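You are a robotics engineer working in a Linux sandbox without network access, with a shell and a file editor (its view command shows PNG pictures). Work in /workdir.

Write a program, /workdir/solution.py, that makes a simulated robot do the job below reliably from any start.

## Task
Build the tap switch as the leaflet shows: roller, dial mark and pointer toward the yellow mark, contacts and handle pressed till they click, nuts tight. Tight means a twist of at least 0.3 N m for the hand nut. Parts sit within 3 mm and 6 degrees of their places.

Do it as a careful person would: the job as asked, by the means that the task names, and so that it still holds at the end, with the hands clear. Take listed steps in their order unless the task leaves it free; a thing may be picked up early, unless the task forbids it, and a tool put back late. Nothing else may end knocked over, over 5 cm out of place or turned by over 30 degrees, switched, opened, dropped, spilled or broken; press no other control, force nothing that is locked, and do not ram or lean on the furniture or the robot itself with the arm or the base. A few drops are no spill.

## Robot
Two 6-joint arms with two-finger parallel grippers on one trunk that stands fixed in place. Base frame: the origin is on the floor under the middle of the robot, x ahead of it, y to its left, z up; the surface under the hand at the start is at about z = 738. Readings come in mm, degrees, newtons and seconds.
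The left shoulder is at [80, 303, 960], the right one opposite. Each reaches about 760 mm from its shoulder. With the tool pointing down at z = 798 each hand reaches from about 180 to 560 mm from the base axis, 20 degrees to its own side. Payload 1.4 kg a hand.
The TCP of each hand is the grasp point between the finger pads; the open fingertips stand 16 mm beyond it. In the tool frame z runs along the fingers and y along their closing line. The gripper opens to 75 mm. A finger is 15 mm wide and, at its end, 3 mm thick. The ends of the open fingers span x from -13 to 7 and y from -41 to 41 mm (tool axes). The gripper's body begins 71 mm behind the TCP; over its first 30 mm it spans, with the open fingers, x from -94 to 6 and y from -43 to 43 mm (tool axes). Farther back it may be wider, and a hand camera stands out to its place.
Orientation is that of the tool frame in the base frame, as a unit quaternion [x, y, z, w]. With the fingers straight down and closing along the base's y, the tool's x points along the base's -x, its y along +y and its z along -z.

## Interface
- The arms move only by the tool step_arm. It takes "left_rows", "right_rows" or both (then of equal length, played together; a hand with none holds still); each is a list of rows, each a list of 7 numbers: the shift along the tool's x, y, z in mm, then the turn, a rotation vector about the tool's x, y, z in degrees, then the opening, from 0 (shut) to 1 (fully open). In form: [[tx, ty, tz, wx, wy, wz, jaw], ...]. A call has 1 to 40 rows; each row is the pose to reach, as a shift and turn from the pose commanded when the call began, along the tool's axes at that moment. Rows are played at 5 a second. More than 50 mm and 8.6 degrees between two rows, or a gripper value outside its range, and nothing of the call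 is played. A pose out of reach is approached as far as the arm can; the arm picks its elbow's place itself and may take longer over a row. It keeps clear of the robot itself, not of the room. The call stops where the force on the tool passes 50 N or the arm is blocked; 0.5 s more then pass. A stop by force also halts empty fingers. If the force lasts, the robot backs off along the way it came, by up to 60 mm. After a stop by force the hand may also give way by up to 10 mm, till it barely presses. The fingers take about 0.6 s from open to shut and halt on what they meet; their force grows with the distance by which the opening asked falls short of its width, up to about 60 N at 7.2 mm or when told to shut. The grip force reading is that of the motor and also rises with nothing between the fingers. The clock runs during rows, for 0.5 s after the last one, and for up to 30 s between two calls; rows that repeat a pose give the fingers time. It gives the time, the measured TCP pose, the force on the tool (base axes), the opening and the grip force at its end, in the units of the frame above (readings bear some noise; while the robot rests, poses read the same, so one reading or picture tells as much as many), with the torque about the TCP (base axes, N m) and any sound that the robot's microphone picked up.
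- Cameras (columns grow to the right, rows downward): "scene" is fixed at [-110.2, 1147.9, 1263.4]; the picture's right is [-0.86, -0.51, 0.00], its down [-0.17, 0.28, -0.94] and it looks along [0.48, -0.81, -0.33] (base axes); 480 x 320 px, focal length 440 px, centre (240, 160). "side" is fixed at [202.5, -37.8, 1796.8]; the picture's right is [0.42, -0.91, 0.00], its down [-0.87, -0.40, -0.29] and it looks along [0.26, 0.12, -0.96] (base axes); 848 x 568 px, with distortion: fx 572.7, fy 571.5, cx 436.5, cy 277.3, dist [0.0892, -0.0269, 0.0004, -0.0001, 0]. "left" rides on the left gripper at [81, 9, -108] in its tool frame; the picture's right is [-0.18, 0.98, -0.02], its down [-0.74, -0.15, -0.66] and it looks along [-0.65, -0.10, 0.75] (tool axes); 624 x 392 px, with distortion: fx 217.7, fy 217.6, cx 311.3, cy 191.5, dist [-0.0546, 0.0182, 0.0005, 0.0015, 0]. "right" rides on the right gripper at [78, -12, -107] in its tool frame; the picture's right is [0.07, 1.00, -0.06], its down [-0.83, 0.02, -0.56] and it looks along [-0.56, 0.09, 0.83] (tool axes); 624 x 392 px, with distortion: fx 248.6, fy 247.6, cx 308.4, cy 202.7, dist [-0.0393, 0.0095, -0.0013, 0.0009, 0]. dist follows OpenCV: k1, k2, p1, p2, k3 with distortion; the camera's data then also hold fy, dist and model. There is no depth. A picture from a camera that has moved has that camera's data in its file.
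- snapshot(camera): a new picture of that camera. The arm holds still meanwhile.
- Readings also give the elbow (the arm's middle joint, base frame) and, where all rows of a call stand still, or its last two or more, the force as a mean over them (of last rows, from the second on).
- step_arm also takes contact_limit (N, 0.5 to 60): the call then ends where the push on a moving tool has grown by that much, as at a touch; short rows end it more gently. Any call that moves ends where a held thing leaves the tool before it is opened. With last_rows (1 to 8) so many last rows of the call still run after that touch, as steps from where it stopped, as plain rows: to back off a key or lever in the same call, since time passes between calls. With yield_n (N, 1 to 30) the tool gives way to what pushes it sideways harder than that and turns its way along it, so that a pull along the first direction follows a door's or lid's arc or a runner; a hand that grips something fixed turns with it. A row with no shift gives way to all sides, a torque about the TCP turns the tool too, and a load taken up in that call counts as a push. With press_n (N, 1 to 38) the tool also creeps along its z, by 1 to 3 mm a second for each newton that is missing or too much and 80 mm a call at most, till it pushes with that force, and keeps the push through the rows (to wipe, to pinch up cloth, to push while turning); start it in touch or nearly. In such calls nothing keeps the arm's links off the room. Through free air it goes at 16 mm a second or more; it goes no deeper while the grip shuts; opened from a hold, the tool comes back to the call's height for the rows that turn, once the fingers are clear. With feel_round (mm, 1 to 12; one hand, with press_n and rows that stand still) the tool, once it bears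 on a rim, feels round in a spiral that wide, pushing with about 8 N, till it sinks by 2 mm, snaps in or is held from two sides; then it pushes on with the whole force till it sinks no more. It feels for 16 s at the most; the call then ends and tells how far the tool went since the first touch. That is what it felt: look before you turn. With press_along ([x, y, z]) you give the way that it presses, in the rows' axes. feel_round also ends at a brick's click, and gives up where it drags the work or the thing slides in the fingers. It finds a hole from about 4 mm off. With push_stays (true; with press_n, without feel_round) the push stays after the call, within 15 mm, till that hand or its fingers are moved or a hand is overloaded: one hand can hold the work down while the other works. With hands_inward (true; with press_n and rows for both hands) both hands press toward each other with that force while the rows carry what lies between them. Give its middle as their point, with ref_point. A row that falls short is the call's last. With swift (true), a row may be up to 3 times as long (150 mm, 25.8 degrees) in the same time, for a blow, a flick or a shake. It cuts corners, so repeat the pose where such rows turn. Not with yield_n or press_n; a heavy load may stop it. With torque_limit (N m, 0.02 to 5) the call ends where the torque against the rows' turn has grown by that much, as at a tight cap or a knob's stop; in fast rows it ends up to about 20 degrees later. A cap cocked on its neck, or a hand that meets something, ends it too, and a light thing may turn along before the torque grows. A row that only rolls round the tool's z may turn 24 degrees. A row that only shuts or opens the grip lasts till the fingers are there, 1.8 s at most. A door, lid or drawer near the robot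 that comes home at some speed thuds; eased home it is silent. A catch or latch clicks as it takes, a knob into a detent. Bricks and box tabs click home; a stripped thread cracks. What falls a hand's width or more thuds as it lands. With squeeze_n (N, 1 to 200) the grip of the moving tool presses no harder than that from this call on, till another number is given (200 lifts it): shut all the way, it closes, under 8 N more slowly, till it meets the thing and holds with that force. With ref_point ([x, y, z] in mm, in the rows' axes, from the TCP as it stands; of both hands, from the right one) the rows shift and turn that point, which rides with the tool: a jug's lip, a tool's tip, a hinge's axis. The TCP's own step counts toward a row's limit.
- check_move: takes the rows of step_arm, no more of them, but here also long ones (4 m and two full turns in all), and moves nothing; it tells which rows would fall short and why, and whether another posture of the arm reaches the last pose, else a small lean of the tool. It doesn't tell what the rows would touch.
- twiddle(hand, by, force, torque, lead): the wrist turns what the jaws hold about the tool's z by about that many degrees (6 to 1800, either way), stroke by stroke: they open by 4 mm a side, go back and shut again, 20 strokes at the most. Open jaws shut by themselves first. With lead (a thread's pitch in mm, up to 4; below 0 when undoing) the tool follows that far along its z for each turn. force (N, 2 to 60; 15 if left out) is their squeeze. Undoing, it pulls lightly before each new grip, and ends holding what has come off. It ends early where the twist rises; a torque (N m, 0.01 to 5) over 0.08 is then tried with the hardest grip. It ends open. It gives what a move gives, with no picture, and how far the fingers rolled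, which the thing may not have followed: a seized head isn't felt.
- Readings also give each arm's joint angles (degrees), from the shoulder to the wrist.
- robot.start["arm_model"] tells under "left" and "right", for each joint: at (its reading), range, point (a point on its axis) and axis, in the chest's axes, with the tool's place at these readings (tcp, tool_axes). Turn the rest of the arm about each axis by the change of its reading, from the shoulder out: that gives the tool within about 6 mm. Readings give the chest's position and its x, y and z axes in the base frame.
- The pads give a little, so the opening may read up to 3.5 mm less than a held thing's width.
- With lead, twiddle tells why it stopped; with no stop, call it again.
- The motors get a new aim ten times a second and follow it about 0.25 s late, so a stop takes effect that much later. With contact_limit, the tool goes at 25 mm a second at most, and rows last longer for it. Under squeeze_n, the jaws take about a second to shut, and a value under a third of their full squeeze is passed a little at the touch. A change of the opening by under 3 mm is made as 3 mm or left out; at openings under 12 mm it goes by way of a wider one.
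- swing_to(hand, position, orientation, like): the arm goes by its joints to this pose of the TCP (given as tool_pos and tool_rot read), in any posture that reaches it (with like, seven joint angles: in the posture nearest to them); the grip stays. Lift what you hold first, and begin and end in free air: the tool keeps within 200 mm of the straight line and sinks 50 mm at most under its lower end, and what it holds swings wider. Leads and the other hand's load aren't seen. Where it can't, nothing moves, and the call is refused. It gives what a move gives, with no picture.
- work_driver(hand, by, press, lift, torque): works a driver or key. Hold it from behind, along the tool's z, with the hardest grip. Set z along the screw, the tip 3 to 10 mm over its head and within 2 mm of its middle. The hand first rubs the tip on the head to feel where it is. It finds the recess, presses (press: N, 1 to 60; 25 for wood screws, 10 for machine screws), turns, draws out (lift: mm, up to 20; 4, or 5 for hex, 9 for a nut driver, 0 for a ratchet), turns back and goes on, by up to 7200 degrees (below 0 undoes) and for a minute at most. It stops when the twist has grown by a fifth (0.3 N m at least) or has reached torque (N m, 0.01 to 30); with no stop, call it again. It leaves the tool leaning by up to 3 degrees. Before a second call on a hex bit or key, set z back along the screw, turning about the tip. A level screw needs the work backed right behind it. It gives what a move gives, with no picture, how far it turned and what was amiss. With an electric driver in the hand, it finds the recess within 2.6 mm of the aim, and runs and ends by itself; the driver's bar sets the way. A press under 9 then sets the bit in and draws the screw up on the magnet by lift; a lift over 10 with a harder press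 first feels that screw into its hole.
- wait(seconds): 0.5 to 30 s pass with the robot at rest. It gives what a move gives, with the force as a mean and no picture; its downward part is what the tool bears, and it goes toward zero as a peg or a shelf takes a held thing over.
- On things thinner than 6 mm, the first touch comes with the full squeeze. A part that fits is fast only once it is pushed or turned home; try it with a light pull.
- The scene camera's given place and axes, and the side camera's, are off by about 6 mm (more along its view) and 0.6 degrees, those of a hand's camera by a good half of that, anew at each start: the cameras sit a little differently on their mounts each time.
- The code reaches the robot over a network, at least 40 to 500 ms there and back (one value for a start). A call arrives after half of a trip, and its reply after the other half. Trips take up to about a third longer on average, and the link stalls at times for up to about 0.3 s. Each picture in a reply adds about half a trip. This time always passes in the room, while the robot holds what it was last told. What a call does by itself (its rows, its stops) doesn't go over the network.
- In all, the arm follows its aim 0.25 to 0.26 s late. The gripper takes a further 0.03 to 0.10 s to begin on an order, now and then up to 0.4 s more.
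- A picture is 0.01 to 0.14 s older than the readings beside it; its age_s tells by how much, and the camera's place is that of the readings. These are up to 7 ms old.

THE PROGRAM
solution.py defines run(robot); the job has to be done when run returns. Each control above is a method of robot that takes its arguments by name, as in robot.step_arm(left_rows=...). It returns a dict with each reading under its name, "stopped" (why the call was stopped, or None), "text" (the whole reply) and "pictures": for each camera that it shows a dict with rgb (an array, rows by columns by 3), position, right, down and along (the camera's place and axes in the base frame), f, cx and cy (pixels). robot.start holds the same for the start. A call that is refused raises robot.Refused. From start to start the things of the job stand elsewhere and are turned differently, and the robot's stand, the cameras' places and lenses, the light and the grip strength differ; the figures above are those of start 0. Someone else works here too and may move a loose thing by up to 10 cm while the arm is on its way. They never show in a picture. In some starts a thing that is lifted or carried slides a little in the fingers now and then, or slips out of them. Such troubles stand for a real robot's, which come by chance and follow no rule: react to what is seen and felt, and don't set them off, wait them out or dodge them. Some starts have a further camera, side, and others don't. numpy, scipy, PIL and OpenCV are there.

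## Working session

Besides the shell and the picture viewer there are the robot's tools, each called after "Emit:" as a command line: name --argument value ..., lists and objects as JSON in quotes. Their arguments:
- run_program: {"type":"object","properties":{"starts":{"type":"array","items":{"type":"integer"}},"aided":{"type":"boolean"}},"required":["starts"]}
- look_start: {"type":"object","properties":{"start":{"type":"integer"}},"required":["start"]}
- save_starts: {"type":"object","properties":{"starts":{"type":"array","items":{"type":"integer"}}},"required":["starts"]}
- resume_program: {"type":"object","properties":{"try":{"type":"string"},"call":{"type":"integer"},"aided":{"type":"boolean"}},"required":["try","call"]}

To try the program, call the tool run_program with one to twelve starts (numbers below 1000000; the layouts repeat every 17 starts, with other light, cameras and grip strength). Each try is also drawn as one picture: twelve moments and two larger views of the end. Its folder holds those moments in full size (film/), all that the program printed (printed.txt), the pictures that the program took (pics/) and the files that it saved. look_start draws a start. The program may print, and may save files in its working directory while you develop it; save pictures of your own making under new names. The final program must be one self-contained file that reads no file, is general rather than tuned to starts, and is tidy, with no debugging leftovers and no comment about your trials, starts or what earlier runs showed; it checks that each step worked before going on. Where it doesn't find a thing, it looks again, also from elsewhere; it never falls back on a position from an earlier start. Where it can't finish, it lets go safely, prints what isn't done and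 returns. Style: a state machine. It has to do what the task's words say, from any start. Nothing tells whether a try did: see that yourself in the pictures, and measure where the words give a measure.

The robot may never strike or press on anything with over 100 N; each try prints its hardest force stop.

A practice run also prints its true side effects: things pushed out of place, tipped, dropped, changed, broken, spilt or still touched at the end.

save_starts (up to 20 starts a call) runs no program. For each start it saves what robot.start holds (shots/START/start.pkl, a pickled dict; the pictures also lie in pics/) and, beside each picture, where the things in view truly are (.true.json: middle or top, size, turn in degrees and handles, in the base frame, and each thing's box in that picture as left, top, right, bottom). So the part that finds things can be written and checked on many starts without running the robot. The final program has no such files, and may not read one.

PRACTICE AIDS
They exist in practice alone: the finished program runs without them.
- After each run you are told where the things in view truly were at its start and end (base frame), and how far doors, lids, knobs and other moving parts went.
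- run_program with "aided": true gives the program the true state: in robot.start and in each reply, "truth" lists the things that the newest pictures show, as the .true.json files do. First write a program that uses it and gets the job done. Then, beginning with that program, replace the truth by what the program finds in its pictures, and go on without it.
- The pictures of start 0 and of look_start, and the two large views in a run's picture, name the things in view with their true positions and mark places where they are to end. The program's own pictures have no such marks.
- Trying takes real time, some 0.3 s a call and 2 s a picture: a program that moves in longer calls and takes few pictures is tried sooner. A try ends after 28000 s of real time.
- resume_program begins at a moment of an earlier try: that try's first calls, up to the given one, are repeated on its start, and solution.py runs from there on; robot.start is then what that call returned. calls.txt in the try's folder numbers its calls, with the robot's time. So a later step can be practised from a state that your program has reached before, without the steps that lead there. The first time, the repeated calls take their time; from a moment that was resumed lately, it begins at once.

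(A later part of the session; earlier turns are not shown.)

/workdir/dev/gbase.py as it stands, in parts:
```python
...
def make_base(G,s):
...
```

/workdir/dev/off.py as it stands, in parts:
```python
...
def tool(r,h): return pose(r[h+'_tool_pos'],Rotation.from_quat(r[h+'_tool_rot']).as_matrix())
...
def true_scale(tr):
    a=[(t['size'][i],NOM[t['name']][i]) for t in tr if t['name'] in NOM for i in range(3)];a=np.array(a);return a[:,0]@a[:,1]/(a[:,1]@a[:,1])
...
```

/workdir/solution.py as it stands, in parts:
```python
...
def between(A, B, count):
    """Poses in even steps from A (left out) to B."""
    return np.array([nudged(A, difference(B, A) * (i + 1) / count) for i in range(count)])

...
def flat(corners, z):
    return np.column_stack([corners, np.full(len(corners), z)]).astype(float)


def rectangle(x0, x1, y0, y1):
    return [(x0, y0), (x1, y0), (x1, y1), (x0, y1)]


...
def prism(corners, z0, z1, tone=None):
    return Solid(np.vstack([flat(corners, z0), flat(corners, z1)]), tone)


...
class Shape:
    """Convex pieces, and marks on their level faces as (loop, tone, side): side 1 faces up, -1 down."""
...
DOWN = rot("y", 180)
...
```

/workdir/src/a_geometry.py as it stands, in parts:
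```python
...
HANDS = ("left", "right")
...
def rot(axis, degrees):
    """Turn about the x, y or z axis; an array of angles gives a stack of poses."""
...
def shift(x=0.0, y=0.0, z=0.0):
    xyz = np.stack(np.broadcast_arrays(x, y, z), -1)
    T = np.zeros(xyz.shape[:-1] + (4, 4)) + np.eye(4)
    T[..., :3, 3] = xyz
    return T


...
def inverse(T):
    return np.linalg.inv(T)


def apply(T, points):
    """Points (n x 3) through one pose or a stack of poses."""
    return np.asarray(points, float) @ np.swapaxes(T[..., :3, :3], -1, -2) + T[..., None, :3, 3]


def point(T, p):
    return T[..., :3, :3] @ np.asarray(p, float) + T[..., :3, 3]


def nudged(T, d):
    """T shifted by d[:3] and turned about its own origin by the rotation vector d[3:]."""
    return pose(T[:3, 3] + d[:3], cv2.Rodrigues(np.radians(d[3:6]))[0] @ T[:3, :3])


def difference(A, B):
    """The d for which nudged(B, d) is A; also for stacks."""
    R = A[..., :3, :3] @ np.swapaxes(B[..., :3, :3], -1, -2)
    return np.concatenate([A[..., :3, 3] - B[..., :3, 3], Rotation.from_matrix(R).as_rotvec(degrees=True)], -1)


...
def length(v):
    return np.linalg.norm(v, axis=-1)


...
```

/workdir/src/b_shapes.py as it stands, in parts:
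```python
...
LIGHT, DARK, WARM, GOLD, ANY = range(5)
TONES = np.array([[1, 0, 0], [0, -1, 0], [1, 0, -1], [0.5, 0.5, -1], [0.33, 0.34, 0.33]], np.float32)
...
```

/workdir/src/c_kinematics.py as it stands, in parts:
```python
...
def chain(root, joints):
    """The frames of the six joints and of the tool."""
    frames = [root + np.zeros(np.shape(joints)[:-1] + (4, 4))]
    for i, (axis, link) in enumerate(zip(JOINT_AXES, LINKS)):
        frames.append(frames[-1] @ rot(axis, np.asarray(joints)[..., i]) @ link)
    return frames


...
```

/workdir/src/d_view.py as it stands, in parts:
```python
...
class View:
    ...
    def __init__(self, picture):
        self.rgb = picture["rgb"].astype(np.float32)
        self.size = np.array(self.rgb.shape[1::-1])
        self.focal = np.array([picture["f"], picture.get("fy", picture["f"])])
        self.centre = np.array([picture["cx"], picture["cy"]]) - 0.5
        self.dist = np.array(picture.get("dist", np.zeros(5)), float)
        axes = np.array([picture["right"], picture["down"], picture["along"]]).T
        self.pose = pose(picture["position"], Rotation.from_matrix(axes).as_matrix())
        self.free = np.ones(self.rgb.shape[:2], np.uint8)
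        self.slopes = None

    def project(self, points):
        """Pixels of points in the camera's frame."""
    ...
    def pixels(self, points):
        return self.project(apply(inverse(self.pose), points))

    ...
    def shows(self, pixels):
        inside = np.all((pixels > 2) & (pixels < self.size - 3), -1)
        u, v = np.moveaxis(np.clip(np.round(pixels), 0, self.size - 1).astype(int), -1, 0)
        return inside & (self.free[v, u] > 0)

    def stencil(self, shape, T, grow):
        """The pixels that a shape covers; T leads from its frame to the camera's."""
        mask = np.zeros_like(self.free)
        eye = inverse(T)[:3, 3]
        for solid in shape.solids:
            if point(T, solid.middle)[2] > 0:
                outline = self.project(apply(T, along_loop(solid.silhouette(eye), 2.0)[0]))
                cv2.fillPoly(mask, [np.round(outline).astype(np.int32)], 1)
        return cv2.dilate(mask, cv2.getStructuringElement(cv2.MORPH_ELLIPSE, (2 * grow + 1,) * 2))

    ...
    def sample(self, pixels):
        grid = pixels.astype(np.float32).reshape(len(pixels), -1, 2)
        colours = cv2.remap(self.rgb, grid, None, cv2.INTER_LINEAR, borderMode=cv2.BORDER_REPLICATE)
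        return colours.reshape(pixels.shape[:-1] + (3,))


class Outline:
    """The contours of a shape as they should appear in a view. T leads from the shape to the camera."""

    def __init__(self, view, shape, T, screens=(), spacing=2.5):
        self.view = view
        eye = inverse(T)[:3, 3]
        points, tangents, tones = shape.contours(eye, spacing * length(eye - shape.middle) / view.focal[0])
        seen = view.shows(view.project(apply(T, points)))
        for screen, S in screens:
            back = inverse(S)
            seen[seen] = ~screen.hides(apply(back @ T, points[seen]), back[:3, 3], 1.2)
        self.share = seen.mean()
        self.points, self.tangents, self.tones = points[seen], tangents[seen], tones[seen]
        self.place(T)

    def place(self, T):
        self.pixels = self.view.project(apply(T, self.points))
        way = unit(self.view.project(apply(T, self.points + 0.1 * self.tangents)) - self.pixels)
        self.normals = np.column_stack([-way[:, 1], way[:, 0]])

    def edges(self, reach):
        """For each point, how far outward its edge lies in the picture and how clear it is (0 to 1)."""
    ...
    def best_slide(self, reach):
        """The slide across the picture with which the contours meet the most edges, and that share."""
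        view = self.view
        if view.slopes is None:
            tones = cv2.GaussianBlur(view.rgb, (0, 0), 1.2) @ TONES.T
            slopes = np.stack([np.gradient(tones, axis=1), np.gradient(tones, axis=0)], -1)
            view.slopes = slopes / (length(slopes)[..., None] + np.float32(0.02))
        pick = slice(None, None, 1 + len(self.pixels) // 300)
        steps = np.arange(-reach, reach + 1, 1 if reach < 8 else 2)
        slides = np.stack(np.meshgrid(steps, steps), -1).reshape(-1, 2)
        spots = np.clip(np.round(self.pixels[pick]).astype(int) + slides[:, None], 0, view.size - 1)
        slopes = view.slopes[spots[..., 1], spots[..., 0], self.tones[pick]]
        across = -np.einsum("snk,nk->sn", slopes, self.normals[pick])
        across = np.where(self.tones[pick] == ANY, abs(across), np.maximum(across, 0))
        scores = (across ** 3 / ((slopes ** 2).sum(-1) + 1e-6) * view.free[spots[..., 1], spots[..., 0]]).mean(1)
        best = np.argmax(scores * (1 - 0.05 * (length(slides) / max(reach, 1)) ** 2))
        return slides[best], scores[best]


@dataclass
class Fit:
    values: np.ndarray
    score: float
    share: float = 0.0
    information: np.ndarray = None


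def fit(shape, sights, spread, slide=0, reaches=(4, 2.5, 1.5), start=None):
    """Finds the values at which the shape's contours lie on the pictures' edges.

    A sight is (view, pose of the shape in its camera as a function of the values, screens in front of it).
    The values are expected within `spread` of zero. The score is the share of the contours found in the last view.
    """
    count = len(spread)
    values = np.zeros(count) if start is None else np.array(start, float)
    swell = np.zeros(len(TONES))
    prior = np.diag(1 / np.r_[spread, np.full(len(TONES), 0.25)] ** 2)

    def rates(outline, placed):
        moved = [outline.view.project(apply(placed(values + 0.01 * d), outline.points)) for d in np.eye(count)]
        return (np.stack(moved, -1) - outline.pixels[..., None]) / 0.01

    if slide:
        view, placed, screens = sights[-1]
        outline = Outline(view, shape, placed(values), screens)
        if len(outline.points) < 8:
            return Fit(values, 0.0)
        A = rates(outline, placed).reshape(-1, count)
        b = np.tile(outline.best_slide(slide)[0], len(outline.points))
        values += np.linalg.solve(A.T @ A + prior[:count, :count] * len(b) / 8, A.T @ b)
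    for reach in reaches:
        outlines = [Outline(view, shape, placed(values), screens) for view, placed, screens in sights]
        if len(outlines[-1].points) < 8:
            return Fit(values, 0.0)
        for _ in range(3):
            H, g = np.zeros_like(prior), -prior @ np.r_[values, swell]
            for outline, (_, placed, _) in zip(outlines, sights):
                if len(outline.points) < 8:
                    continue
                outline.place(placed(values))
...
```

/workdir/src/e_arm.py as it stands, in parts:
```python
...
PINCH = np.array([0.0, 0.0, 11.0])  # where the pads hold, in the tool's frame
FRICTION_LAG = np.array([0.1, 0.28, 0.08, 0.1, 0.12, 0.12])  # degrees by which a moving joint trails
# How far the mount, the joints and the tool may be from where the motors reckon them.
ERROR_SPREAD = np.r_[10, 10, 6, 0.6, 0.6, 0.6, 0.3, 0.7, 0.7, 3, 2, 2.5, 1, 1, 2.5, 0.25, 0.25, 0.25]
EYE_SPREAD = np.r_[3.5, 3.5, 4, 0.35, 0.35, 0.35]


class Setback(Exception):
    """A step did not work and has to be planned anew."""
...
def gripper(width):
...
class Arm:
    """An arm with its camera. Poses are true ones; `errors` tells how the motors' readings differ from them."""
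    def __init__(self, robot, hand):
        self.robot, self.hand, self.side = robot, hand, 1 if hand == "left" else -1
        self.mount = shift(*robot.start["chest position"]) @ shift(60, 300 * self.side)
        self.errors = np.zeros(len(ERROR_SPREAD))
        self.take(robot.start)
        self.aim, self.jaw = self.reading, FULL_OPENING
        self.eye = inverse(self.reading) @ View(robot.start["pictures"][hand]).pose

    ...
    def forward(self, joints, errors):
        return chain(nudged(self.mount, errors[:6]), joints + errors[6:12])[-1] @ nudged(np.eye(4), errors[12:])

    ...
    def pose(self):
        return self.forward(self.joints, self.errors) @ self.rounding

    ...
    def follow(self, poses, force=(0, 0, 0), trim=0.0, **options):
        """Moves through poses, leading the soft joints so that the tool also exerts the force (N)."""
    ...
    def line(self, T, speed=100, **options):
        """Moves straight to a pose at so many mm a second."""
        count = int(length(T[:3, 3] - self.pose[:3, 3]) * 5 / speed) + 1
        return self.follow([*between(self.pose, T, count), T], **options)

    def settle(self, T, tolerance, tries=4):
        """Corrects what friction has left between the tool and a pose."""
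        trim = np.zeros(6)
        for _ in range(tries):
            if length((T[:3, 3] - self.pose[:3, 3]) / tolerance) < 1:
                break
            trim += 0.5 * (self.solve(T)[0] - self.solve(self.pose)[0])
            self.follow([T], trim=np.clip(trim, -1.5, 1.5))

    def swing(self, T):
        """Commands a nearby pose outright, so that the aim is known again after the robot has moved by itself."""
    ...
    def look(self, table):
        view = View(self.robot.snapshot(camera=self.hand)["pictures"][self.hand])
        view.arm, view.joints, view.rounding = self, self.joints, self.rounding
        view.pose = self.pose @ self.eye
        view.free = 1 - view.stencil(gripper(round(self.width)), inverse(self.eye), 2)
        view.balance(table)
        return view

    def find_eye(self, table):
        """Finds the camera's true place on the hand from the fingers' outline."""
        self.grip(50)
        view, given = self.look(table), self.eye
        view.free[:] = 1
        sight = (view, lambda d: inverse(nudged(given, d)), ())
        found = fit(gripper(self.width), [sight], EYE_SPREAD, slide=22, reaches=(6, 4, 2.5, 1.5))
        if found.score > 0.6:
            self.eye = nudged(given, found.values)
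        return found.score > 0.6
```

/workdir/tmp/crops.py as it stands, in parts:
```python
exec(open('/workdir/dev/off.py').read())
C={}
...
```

View /workdir/tmp/a.png

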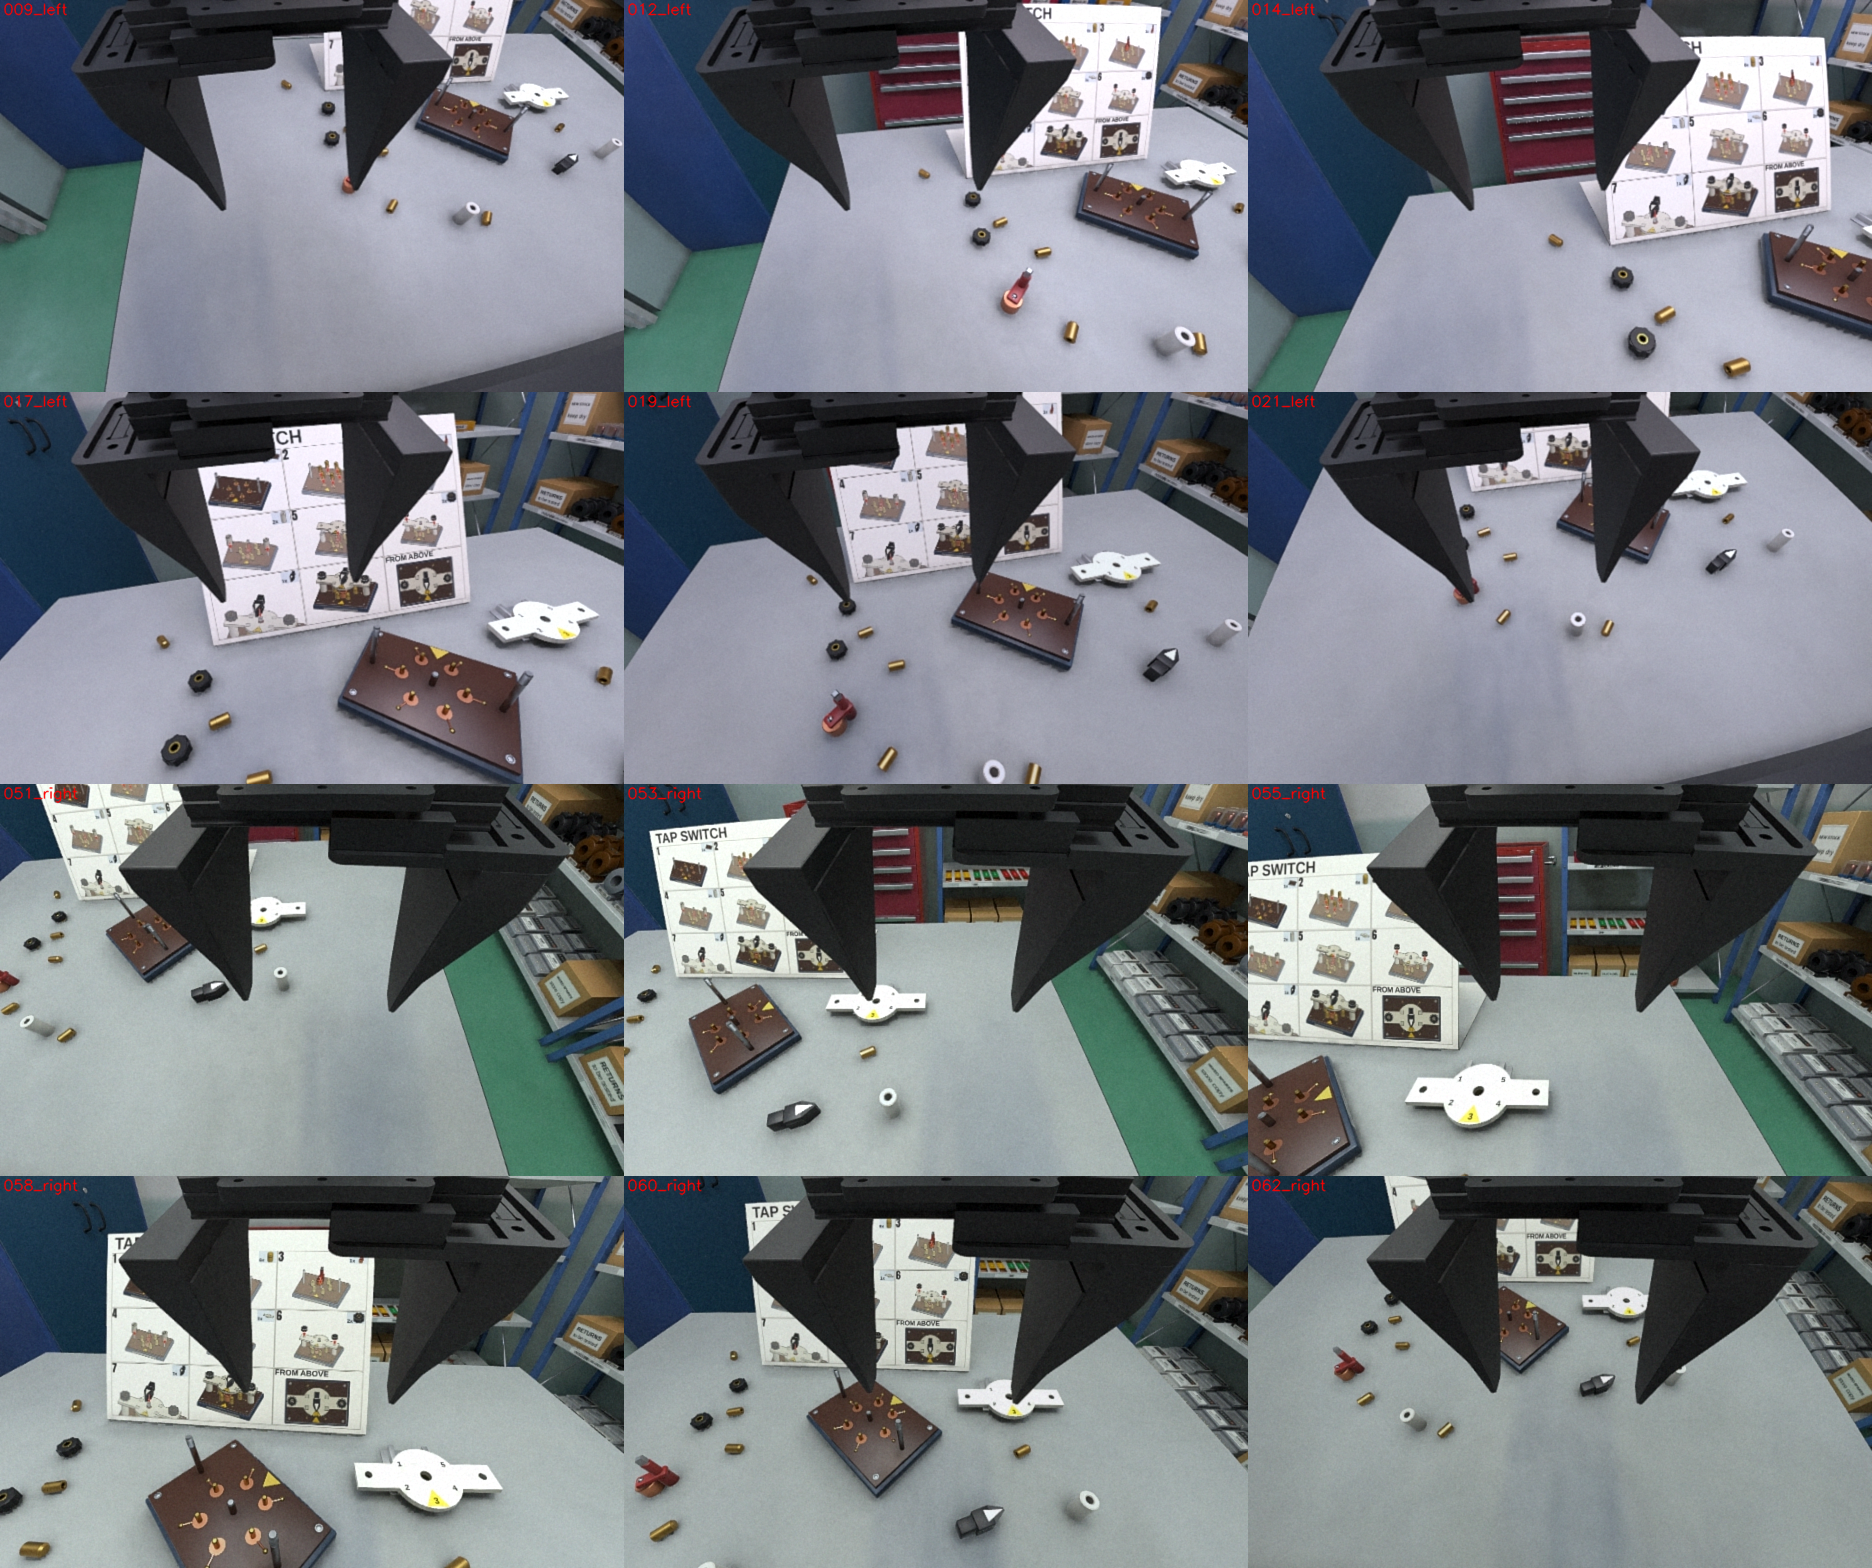

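```bash
cd /workdir && python - <<'EOF'
p='src/d_view.py';s=open(p).read()
s=s[:s.index('@dataclass')]+'''@dataclass
class Fit:
    pose: np.ndarray
    doubt: np.ndarray  # covariance of a nudge to the pose
    score: float = 0.0  # share of the visible contours that were found
    share: float = 0.0  # share of the contours that are visible


def spread(*deviations):
    return np.diag(np.square(deviations)).astype(float)


def fit(view, shape, T, doubt, screens=(), slide=0, reaches=(4, 2.5, 1.5)):
    """Nudges a pose, as far as the doubt allows, till the shape's contours lie on the picture's edges."""
    camera = inverse(view.pose)
    prior = np.eye(6 + len(TONES)) / 0.25 ** 2
    prior[:6, :6] = inverse(doubt)
    values = np.zeros(len(prior))  # the nudge, then the pixels by which each tone's contours swell

    def rates(outline):
        moved = np.array([camera @ nudged(T, values[:6] + d) for d in 0.01 * np.eye(6)])
        return np.moveaxis(view.project(apply(moved, outline.points)) - outline.pixels, 0, -1) / 0.01

    for reach in (0,) * bool(slide) + tuple(reaches):
        outline = Outline(view, shape, nudged(T, values), screens)
        if len(outline.points) < 8:
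            return Fit(T, doubt)
        if not reach:
            A, b = rates(outline).reshape(-1, 6), np.tile(outline.best_slide(slide)[0], len(outline.points))
            values[:6] = np.linalg.solve(A.T @ A + prior[:6, :6] * len(b) / 8, A.T @ b)
        for _ in range(3 * bool(reach)):
            outline.place(nudged(T, values))
            offsets, clear = outline.edges(reach)
            offsets -= values[6 + outline.tones]
            A = np.column_stack([np.einsum("nk,nkv->nv", outline.normals, rates(outline)),
                                 np.eye(len(TONES))[outline.tones]])
            weights = clear / (1 + (offsets / (0.55 * reach)) ** 2) ** 2 / (0.6 * reach) ** 2
            covariance = inverse(A.T @ (A * weights[:, None]) + prior)
            values += covariance @ (A.T @ (weights * offsets) - prior @ values)
    return Fit(nudged(T, values), covariance[:6, :6], float(np.mean(clear * (abs(offsets) < 1))), outline.share)
'''
s=s.replace('''appear in a view. T leads from the shape to the camera."""''','''appear in a view, less what the screens (shape, pose) hide."""''')
s=s.replace('''        eye = inverse(T)[:3, 3]
        points, tangents''','''        eye = point(inverse(T), view.pose[:3, 3])
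        points, tangents''').replace("seen = view.shows(view.project(apply(T, points)))","seen = view.shows(view.pixels(apply(T, points)))")
s=s.replace("back[:3, 3], 1.2)","point(back, view.pose[:3, 3]), 1.2)")
s=s.replace("self.view.project(apply(T, self.points","self.view.pixels(apply(T, self.points")
s=s.replace('''        """The pixels that a shape covers; T leads from its frame to the camera's."""
        mask = np.zeros_like(self.free)
''','''        """The pixels that a shape covers."""
        mask, T = np.zeros_like(self.free), inverse(self.pose) @ T
''')
s=s.replace('''        view = self.view
        if view.slopes is None:
            tones = cv2.GaussianBlur(view.rgb, (0, 0), 1.2) @ TONES.T
            slopes = np.stack([np.gradient(tones, axis=1), np.gradient(tones, axis=0)], -1)
            view.slopes = slopes / (length(slopes)[..., None] + np.float32(0.02))
        pick = slice(None, None, 1 + len(self.pixels) // 300)
        steps = np.arange(-reach, reach + 1, 1 if reach < 8 else 2)
        slides = np.stack(np.meshgrid(steps, steps), -1).reshape(-1, 2)
        spots = np.clip(np.round(self.pixels[pick]).astype(int) + slides[:, None], 0, view.size - 1)
        slopes = view.slopes[spots[..., 1], spots[..., 0], self.tones[pick]]
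        across = -np.einsum("snk,nk->sn", slopes, self.normals[pick])
        across = np.where(self.tones[pick] == ANY, abs(across), np.maximum(across, 0))
        scores = (across ** 3 / ((slopes ** 2).sum(-1) + 1e-6) * view.free[spots[..., 1], spots[..., 0]]).mean(1)
''','''        pick = slice(None, None, 1 + len(self.pixels) // 150)
        steps = np.arange(-reach, reach + 1, 1 if reach < 6 else 2)
        slides = np.stack(np.meshgrid(steps, steps), -1).reshape(-1, 2)
        spots, normals, tones = self.pixels[pick] + slides[:, None], self.normals[pick], self.tones[pick]
        across, along = (np.einsum("snc,nc->sn", self.view.sample(spots - d) - self.view.sample(spots + d), TONES[tones])
                         for d in (1.5 * normals, 1.5 * normals[:, ::-1] * [1, -1]))
        across = np.where(tones == ANY, abs(across), np.maximum(across, 0))
        scores = (across / (across + abs(along) + 0.06) * self.view.shows(spots)).mean(1)
''').replace("        self.slopes = None\n","")
open(p,'w').write(s)
p='src/e_arm.py';s=open(p).read()
s=s.replace("EYE_SPREAD = np.r_[3.5, 3.5, 4, 0.35, 0.35, 0.35]\n","").replace("inverse(self.eye), 2)","self.pose, 2)")
s=s[:s.index("        view, given = self.look")]+'''        view = self.look(table)
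        view.free[:] = 1
        found = fit(view, gripper(self.width), self.pose, spread(4, 4, 4, 0.35, 0.35, 0.35), (), 22, (6, 4, 2.5, 1.5))
        if found.score > 0.6:
            self.eye = inverse(found.pose) @ view.pose
        return found.score > 0.6
'''
open(p,'w').write(s)
p='dev/off.py';s=open(p).read()
s+='''
class Stub:
    Refused=Exception
    def __init__(s,S): s.start=S
    def snapshot(s,camera): return {'pictures':{camera:s.pic}}
def views10(run):
    S,log=pickle.load(open(f'/workdir/runs/{run}/log.pkl','rb'));rb=Stub(S);arms={h:Arm(rb,h) for h in HANDS};V=[];TR={}
    for tag,h,rb.pic,q,rd,w,tr in log:
        a=arms[h];a.joints,a.reading,a.width=q,rd,w;a.rounding=inverse(chain(a.mount,q)[-1])@rd;a.grip=lambda x:0
        for t in tr: TR[(t['name'],tuple(t['centre']))]=t
        if tag=='eye': a.find_eye(738)
        else: v=a.look(738);v.tag=tag;V.append(v)
    return list(arms.values()),V,list(TR.values())
'''
open(p,'w').write(s)
EOF
cat > dev/gparts.py <<'EOF'
GP={}
GP['base']={'hx': 90, 'hy': 62.5, 'th': 7.5, 'px': 95.0, 'py': 67.5, 'pz': 27.0, 'ring': 36, 'pad': 8.2, 'padz': 0.3, 'pin': 2.5, 'pint': 1.7, 'pinh': 13.1, 'term': 55.8, 'tr': 1.4, 'tz': 0.67, 'piv': 3.5, 'pivt': 2.9, 'pivh': 19.8, 'stud': 74.0, 'sr': 4.0, 'st': 3.6, 'sh': 64.5, 'sx': 80.0, 'sy': 53, 'scr': 4.05, 'scz': 1.35, 't0': 41.6, 't1': 60.4, 'tw': 12.6}
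exec(open('/workdir/dev/gbase.py').read().split('\n',1)[1])
EOF
cat > src/g_scene.py <<'EOF'


# ---------------------------------------------------------------- the scene

BASE_HEIGHT = 27.5


class Calibration:
    """Finds the arms' errors, the parts' scale and the table's height from sightings of the base."""

    def __init__(self, arms):
        self.arms, self.sightings = arms, []
        self.scale, self.table = 1.0, 738.0
        self.stands = []  # x, y and turn of the base, for each place that it has stood at

    @property
    def base(self):
        x, y, turn = self.stands[-1]
        return shift(x, y, self.table + BASE_HEIGHT * self.scale) @ rot("z", turn)

    def add(self, view, found):
        seen = inverse(view.pose) @ found.pose
        seen[:3, 3] /= self.scale
        weight = np.linalg.cholesky(inverse(4 * found.doubt + spread(0.5, 0.5, 0.5, 0.15, 0.15, 0.15))).T
        self.sightings.append((view.arm, view.joints, view.rounding, seen, weight, len(self.stands) - 1))

    def solve(self):
        groups = [[np.array(column) for column in zip(*[s[1:] for s in self.sightings if s[0] is arm])]
                  for arm in self.arms]

        def misfit(x):
            errors, (scale, table), stands = x[:36].reshape(2, -1), x[36:38], x[38:].reshape(-1, 3)
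            bases = shift(stands[:, 0], stands[:, 1], table + BASE_HEIGHT * scale / 100) @ rot("z", stands[:, 2])
            parts = [(errors / ERROR_SPREAD).ravel(), [(scale - 100) / 5, (table - 738) / 8]]
            for arm, own, group in zip(self.arms, errors, groups):
                if group:
                    joints, rounding, seen, weight, stand = group
                    seen = seen.copy()
                    seen[:, :3, 3] *= scale / 100
                    off = difference(arm.forward(joints, own) @ rounding @ arm.eye @ seen, bases[stand])
                    off = np.einsum("nij,nj->ni", weight, off)
                    parts.append((off / (1 + (length(off)[:, None] / 5) ** 2) ** 0.25).ravel())
            return np.concatenate(parts)

        start = np.r_[self.arms[0].errors, self.arms[1].errors, 100 * self.scale, self.table, np.ravel(self.stands)]
        x = least_squares(misfit, start, ftol=1e-5, max_nfev=30).x
        self.arms[0].errors, self.arms[1].errors = x[:36].reshape(2, -1)
        self.scale, self.table, self.stands = x[36] / 100, x[37], list(x[38:].reshape(-1, 3))
EOF
cat > tmp/c1.py <<'EOF'
exec(open('/workdir/dev/off.py').read());exec(open('/workdir/dev/gparts.py').read())
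def calibrated(run,tags=('survey','cal'),verbose=True):
    arms,V,TR=views10(run);b=[t for t in TR if 'base' in t['name']][0]
    C=Calibration(arms);C.stands=[np.r_[b['centre'][:2],b['yaw']]];t0=time.time()
    for rnd in range(2):
        C.sightings=[];sh=make_base(GP['base'],C.scale);sc=[]
        for v in V:
            if v.tag not in tags: continue
            v.pose=v.arm.forward(v.joints,v.arm.errors)@v.rounding@v.arm.eye
            f=fit(v,sh,C.base,spread(20,20,20,4,4,4),(),*((36,(8,5,3,1.5)) if rnd==0 else (0,(4,2.5,1.5))));sc.append(f.score)
            if f.score>.6 and f.share>.4: C.add(v,f)
        C.solve()
    for v in V: v.pose=v.arm.forward(v.joints,v.arm.errors)@v.rounding@v.arm.eye
    if verbose: print(run,len(sc),len(C.sightings),'scale %.3f %.3f'%(C.scale,true_scale(TR)),'table %.1f'%(C.table-b['foot_top_z'][0]),C.stands[0]-np.r_[b['centre'][:2],b['yaw']],'t %.1f'%(time.time()-t0))
    return arms,V,TR,C
if __name__=='__main__':
  for run in ['010_start18','010_start2','010_start8','010_start10','010_start15']:
    P=[]
    for tags in (('survey',),('survey','cal')):
        arms,V,TR,C=calibrated(run,tags)
        for a in arms: print('   ',a.errors)
EOF
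python tmp/c1.py
```

```text
010_start18 12 10 scale 0.972 0.969 table -5.3 [0.99 0.22 0.56] t 0.9
    [-5.66  3.59 -0.57  0.03 -0.35 -0.2  -0.05  1.14 -0.08 -1.18  0.7  -3.14  0.56  0.07 -3.01  0.01 -0.41 -0.03]
    [ 5.66 -3.59 -2.06 -0.03 -0.56  0.    0.    0.93  0.22  1.1   0.19  2.13  0.35 -0.03 -1.19 -0.04 -0.38  0.02]
010_start18 26 24 scale 0.973 0.969 table -3.9 [0.53 0.7  0.55] t 1.6
    [-5.63  2.39 -0.63  0.15 -0.85 -0.15 -0.04  1.41 -0.31 -1.03  0.76 -3.07  0.93  0.58 -2.26  0.1  -0.04 -0.06]
    [ 5.63 -2.39 -2.8  -0.16 -1.04  0.01  0.    1.11  0.42  0.77  0.2   2.07  0.76 -0.62 -1.54 -0.17 -0.05  0.05]
010_start2 12 9 scale 1.021 1.012 table -0.2 [-12.16  -6.11   0.34] t 0.8
    [-2.89  3.06  0.99 -0.01 -0.57  0.03  0.01  1.12 -0.22  2.6  -0.72 -3.11  0.46  0.03 -2.13  0.01 -0.42 -0.03]
    [ 2.89 -3.06  1.37 -0.2  -0.4  -0.08 -0.02  1.03 -0.08  4.64 -1.54 -3.17  0.44 -0.01 -1.76  0.02 -0.34 -0.03]
010_start2 26 22 scale 1.020 1.012 table -1.2 [-14.51  -7.02   0.17] t 1.8
    [-2.64  2.23  1.91  0.15 -1.03 -0.13 -0.03  1.71  0.12  1.89 -0.72 -3.03  2.05  0.75 -2.29  0.1  -0.07 -0.07]
    [ 2.64 -2.24  1.03 -0.22 -1.    0.02  0.01  1.4   0.45  4.16 -1.65 -2.92  1.92 -0.31  0.26 -0.1  -0.09 -0.01]
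010_start8 12 10 scale 0.930 0.933 table -0.3 [-1.94  0.34  0.03] t 0.7
    [ 0.85  0.69 -0.24  0.05 -0.48 -0.17 -0.04  0.83 -0.18  1.09  1.29 -2.3   0.43  0.01 -1.22  0.03 -0.34 -0.02]
    [-0.85 -0.69 -0.13  0.06 -0.49  0.17  0.04  0.94 -0.33  0.67 -0.22  0.13  0.23 -0.01 -0.8   0.07 -0.31  0.  ]
010_start8 26 24 scale 0.933 0.933 table -0.6 [-1.38  0.86  0.08] t 1.5
    [ 0.95  0.91 -0.87  0.01 -1.03 -0.17 -0.04  1.14  0.18  0.6   1.28 -2.26  1.05  0.58 -1.13  0.01 -0.06 -0.05]
    [-0.95 -0.91  0.65 -0.14 -0.94  0.19  0.05  1.32 -0.18  0.13 -0.2   0.06  0.69 -0.18 -0.27 -0.13  0.19  0.01]
010_start10 12 9 scale 1.070 1.075 table -1.7 [ 0.52 -9.22 -0.72] t 0.7
    [-1.2   2.88 -2.8   0.18 -0.64  0.12  0.03  0.99 -0.25 -0.5  -2.71 -4.48  0.34  0.06 -1.06  0.06 -0.43 -0.05]
    [ 1.2  -2.88  0.95 -0.21 -0.13 -0.15 -0.04  0.92 -0.19  1.34 -1.11 -1.5   0.2  -0.03 -1.25 -0.12 -0.21 -0.01]
010_start10 26 23 scale 1.074 1.075 table -3.1 [ 1.07 -9.25 -0.72] t 1.6
    [-1.22  3.02 -1.66  0.34 -0.92  0.11  0.03  1.36 -0.06 -0.91 -2.68 -4.45  0.52  0.24 -1.38  0.11 -0.19 -0.06]
    [ 1.22 -3.02  0.59 -0.33 -0.34 -0.13 -0.03  1.09 -0.55  1.58 -0.99 -1.56  0.89 -0.68  1.97 -0.12 -0.12  0.02]
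010_start15 12 11 scale 0.974 0.968 table -4.9 [-6.13 -1.15  0.02] t 0.9
    [ 2.7   5.12 -2.9   0.17 -0.32  0.53  0.13  1.28 -0.92  4.02 -1.05 -0.5   0.22  0.01 -0.19  0.04 -0.36 -0.01]
    [-2.7  -5.12  1.74 -0.18 -0.29 -0.47 -0.12  1.68 -0.7   2.21  1.34  2.17  0.71 -0.06 -0.41  0.11 -0.47  0.02]
010_start15 26 24 scale 0.970 0.968 table -1.3 [-9.22 -0.39  0.19] t 1.8
    [ 1.97  4.09 -2.99  0.01 -1.16  0.31  0.08  1.89 -0.94  3.94 -0.71 -0.73  1.61  0.2   0.54  0.18 -0.14 -0.02]
    [-1.96 -4.09 -0.23 -0.1  -0.97 -0.32 -0.08  2.08 -0.81  2.29  1.26  2.07  1.36 -0.84 -1.21 -0.01 -0.05  0.06]
```

```bash
cd /workdir && python - <<'EOF'
p='src/e_arm.py';s=open(p).read()
s=s.replace('''# How far the mount, the joints and the tool may be from where the motors reckon them.
''','''# How far the mount, the joints and the tool tend to be, and may be, from where the motors reckon them.
ERROR_MEAN = np.r_[0, 0, 0, 0, -0.9, 0, 0, 1.4, 0, 0, 0, 0, 1, 0, -1, 0, 0, 0]
''').replace("self.errors = np.zeros(len(ERROR_SPREAD))","self.errors = ERROR_MEAN")
s=s.replace('''    def settle(''','''    def travel(self, T, relief, load=(), clearance=22):
        """Moves to a pose, rising only as far as the things on the way demand. The load is points on the tool."""
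        start, end = self.solve(self.pose)[0], self.solve(T)[0]
        count = int(max(abs(end - start).max() / 7, length(T[:3, 3] - self.pose[:3, 3]) / 35)) + 2
        way = self.forward(np.linspace(start, end, count), self.errors)
        cloud = np.vstack([self.cloud(round(max(self.jaw, self.width))), np.reshape(load, (-1, 3))])
        needed = np.pad(np.maximum(clearance - relief.gap(apply(way, cloud), 20), 0), 1, "edge")
        way = shift(z=np.max([needed[:-2], needed[1:-1], needed[2:]], 0)) @ way
        up, down = (int(length(A[:3, 3] - B[:3, 3]) / 22) + 1 for A, B in ((self.pose, way[0]), (way[-1], T)))
        reply = self.follow([*between(self.pose, way[0], up), *way, *between(way[-1], T, down + 1), T])
        if reply["stopped"]:
            raise Setback(f"the {self.hand} arm was stopped: {reply['stopped']}")

    def settle(''')
open(p,'w').write(s)
p='src/g_scene.py';s=open(p).read()
s=s.replace("(errors / ERROR_SPREAD)","((errors - ERROR_MEAN) / ERROR_SPREAD)")
s+='''

class Relief:
    """The heights of the table and of the things (shape, pose) on it, in cells of 2 mm."""
    CELL, CORNER, SIZE = 2.0, np.array([60, -700]), np.array([440, 700])

    def __init__(self, table, things):
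        self.table, self.maps = table, {0: np.full(self.SIZE, table, np.float32)}
        pieces = [apply(T, solid.corners) for shape, T in things for solid in shape.solids]
        for corners in sorted(pieces + [TRUNK], key=lambda corners: corners[:, 2].max()):
            cv2.fillConvexPoly(self.maps[0], cv2.convexHull(self.cells(corners)[:, ::-1].copy()), corners[:, 2].max())

    def cells(self, points):
        return np.clip(np.round((points[..., :2] - self.CORNER) / self.CELL), 0, self.SIZE - 1).astype(np.int32)

    def gap(self, points, margin):
        """How far the points of each set stay above everything within the margin around them."""
        if margin not in self.maps:
            disc = cv2.getStructuringElement(cv2.MORPH_ELLIPSE, (2 * round(margin / self.CELL) + 1,) * 2)
            self.maps[margin] = cv2.dilate(self.maps[0], disc)
        cells = self.cells(points)
        return (points[..., 2] - self.maps[margin][cells[..., 0], cells[..., 1]]).min(-1)

    def room(self, points):
        """How far each point is from the nearest thing, seen from above."""
        distances = cv2.distanceTransform(np.uint8(self.maps[0] < self.table + 1), cv2.DIST_L2, 5) * self.CELL
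        cells = self.cells(points)
        return distances[cells[..., 0], cells[..., 1]]
'''
s=s.replace("BASE_HEIGHT = 27.5\n","BASE_HEIGHT = 27.5\nTRUNK = flat(rectangle(60, 135, -600, 600), 900)\n")
open(p,'w').write(s)
EOF
cat > dev/exp7.py <<'EOF'
import pickle,time
np.set_printoptions(precision=1,suppress=True,linewidth=200)
exec(open('/workdir/dev/gparts.py').read())
def run(robot):
    arms=[Arm(robot,h) for h in HANDS];C=Calibration(arms);TR=robot.start['truth'];V=[];out=[]
    b=[t for t in TR if 'base' in t['name']][0];C.stands=[np.r_[b['centre'][:2],b['yaw']]];R=Relief(850,[])
    park=lambda a:shift(250,a.side*480,960)@rot('z',a.side*45)@DOWN
    for a in arms: a.swing(park(a))
    for a in arms:
        a.travel(shift(330,a.side*300,900)@rot('y',10)@DOWN,R);a.find_eye(738);a.jaw=75
        for x,y,z,t in((300,380,1000,0),(430,380,1000,15),(560,360,980,25),(530,110,980,25),(430,130,1000,15),(300,130,1000,0)):
            a.travel(shift(x,a.side*y,z)@rot('y',-t)@DOWN,R);V.append(a.look(738))
        a.travel(park(a),R)
    for rnd in range(2):
        C.sightings=[];sh=make_base(GP['base'],C.scale)
        for v in V:
            v.pose=v.arm.forward(v.joints,v.arm.errors)@v.rounding@v.arm.eye
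            f=fit(v,sh,C.base,spread(20,20,20,4,4,4),(),*((36,(8,5,3,1.5)) if rnd==0 else (0,(4,2.5,1.5))))
            if f.score>.6 and f.share>.4: C.add(v,f)
        C.solve()
    W=C.base@inverse(shift(*b['centre'][:2],b['foot_top_z'][0]+27.5*C.scale)@rot('z',b['yaw']))
    th=[(Shape([prism(rectangle(-t['size'][0]/2-5,t['size'][0]/2+5,-t['size'][1]/2-5,t['size'][1]/2+5),-t['size'][2]/2,t['size'][2]/2)]),W@shift(*t['centre'])@rot('z',t['yaw'])) for t in TR if t['name']!='leaflet']
    R=Relief(C.table,th)
    for a in arms:
        for t,(s,T) in zip(TR,th):
            if 'base' in t['name'] or T[1,3]*a.side<0 or any(o[0]==t['name'] for o in out): continue
            d=45 if 'plate' not in t['name'] else 80
            Ts=shift(*T[:3,3])@np.array([shift(z=t['size'][2]/2+d)@rot('z',y)@rot('y',-tt)@DOWN for y in range(0,360,15) for tt in(-15,0,20,40)])
            q,m=a.solve(Ts);ok=(m>8)&(R.gap(apply(Ts,a.cloud(75)),10)>10);Ts=Ts[ok];ch=[DOWN]
            for i in range(min(4,len(Ts))):
                j=np.argmax(np.min([length(difference(Ts,x)[:,3:]) for x in ch],0));ch.append(Ts[j]);a.travel(Ts[j],R);v=a.look(C.table);v.arm=None;v.rgb=v.rgb.astype(np.float16);out.append((t['name'],T,v))
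        a.jaw=30
        for r,yaw,tilt in((300,0,0),(450,0,0),(450,90,0),(450,0,50),(450,0,56),(430,100,-36),(430,100,-44),(660,0,45)):
            az=np.arange(-60,30,4)*a.side;Ts=shift(60,300*a.side,C.table+4)@rot('z',az)@shift(r)@rot('z',yaw*a.side)@rot('y',-tilt)@DOWN@shift(*-PINCH)
            P=apply(Ts,a.cloud(30));room=np.where((a.solve(Ts)[1]>1)&(abs(Ts[:,1,3])<450)&(Ts[:,0,3]<700),R.room(P[:,P[0,:,2]<C.table+60]).min(1),0);j=room.argmax()
            if room[j]<8: continue
            T=Ts[j];a.travel(shift(z=45)@T,R);a.line(T,40);a.follow([T]*4,force=(0,0,-5));P=a.pose
            print(a.hand,r,yaw,tilt,'az',az[j],'pinch h %.1f'%(point(P,PINCH)[2]-C.table),'tilt %.1f'%np.degrees(np.arccos(-P[2,2])),'tips',apply(P,[(5.6,0,14.5),(-7,0,14.3)])[:,2]-C.table,'cam %.1f'%((P@a.eye)[2,3]-C.table),'heel %.1f'%(point(P,(-94,0,-62))[2]-C.table))
            a.line(shift(z=45)@T)
        a.jaw=75;a.travel(park(a),R)
    pickle.dump((C.scale,C.table,[(n,T,v.__dict__) for n,T,v in out]),open('log.pkl','wb'))
EOF
cat src/*.py dev/exp7.py > solution.py
```

```text
(no output)
```

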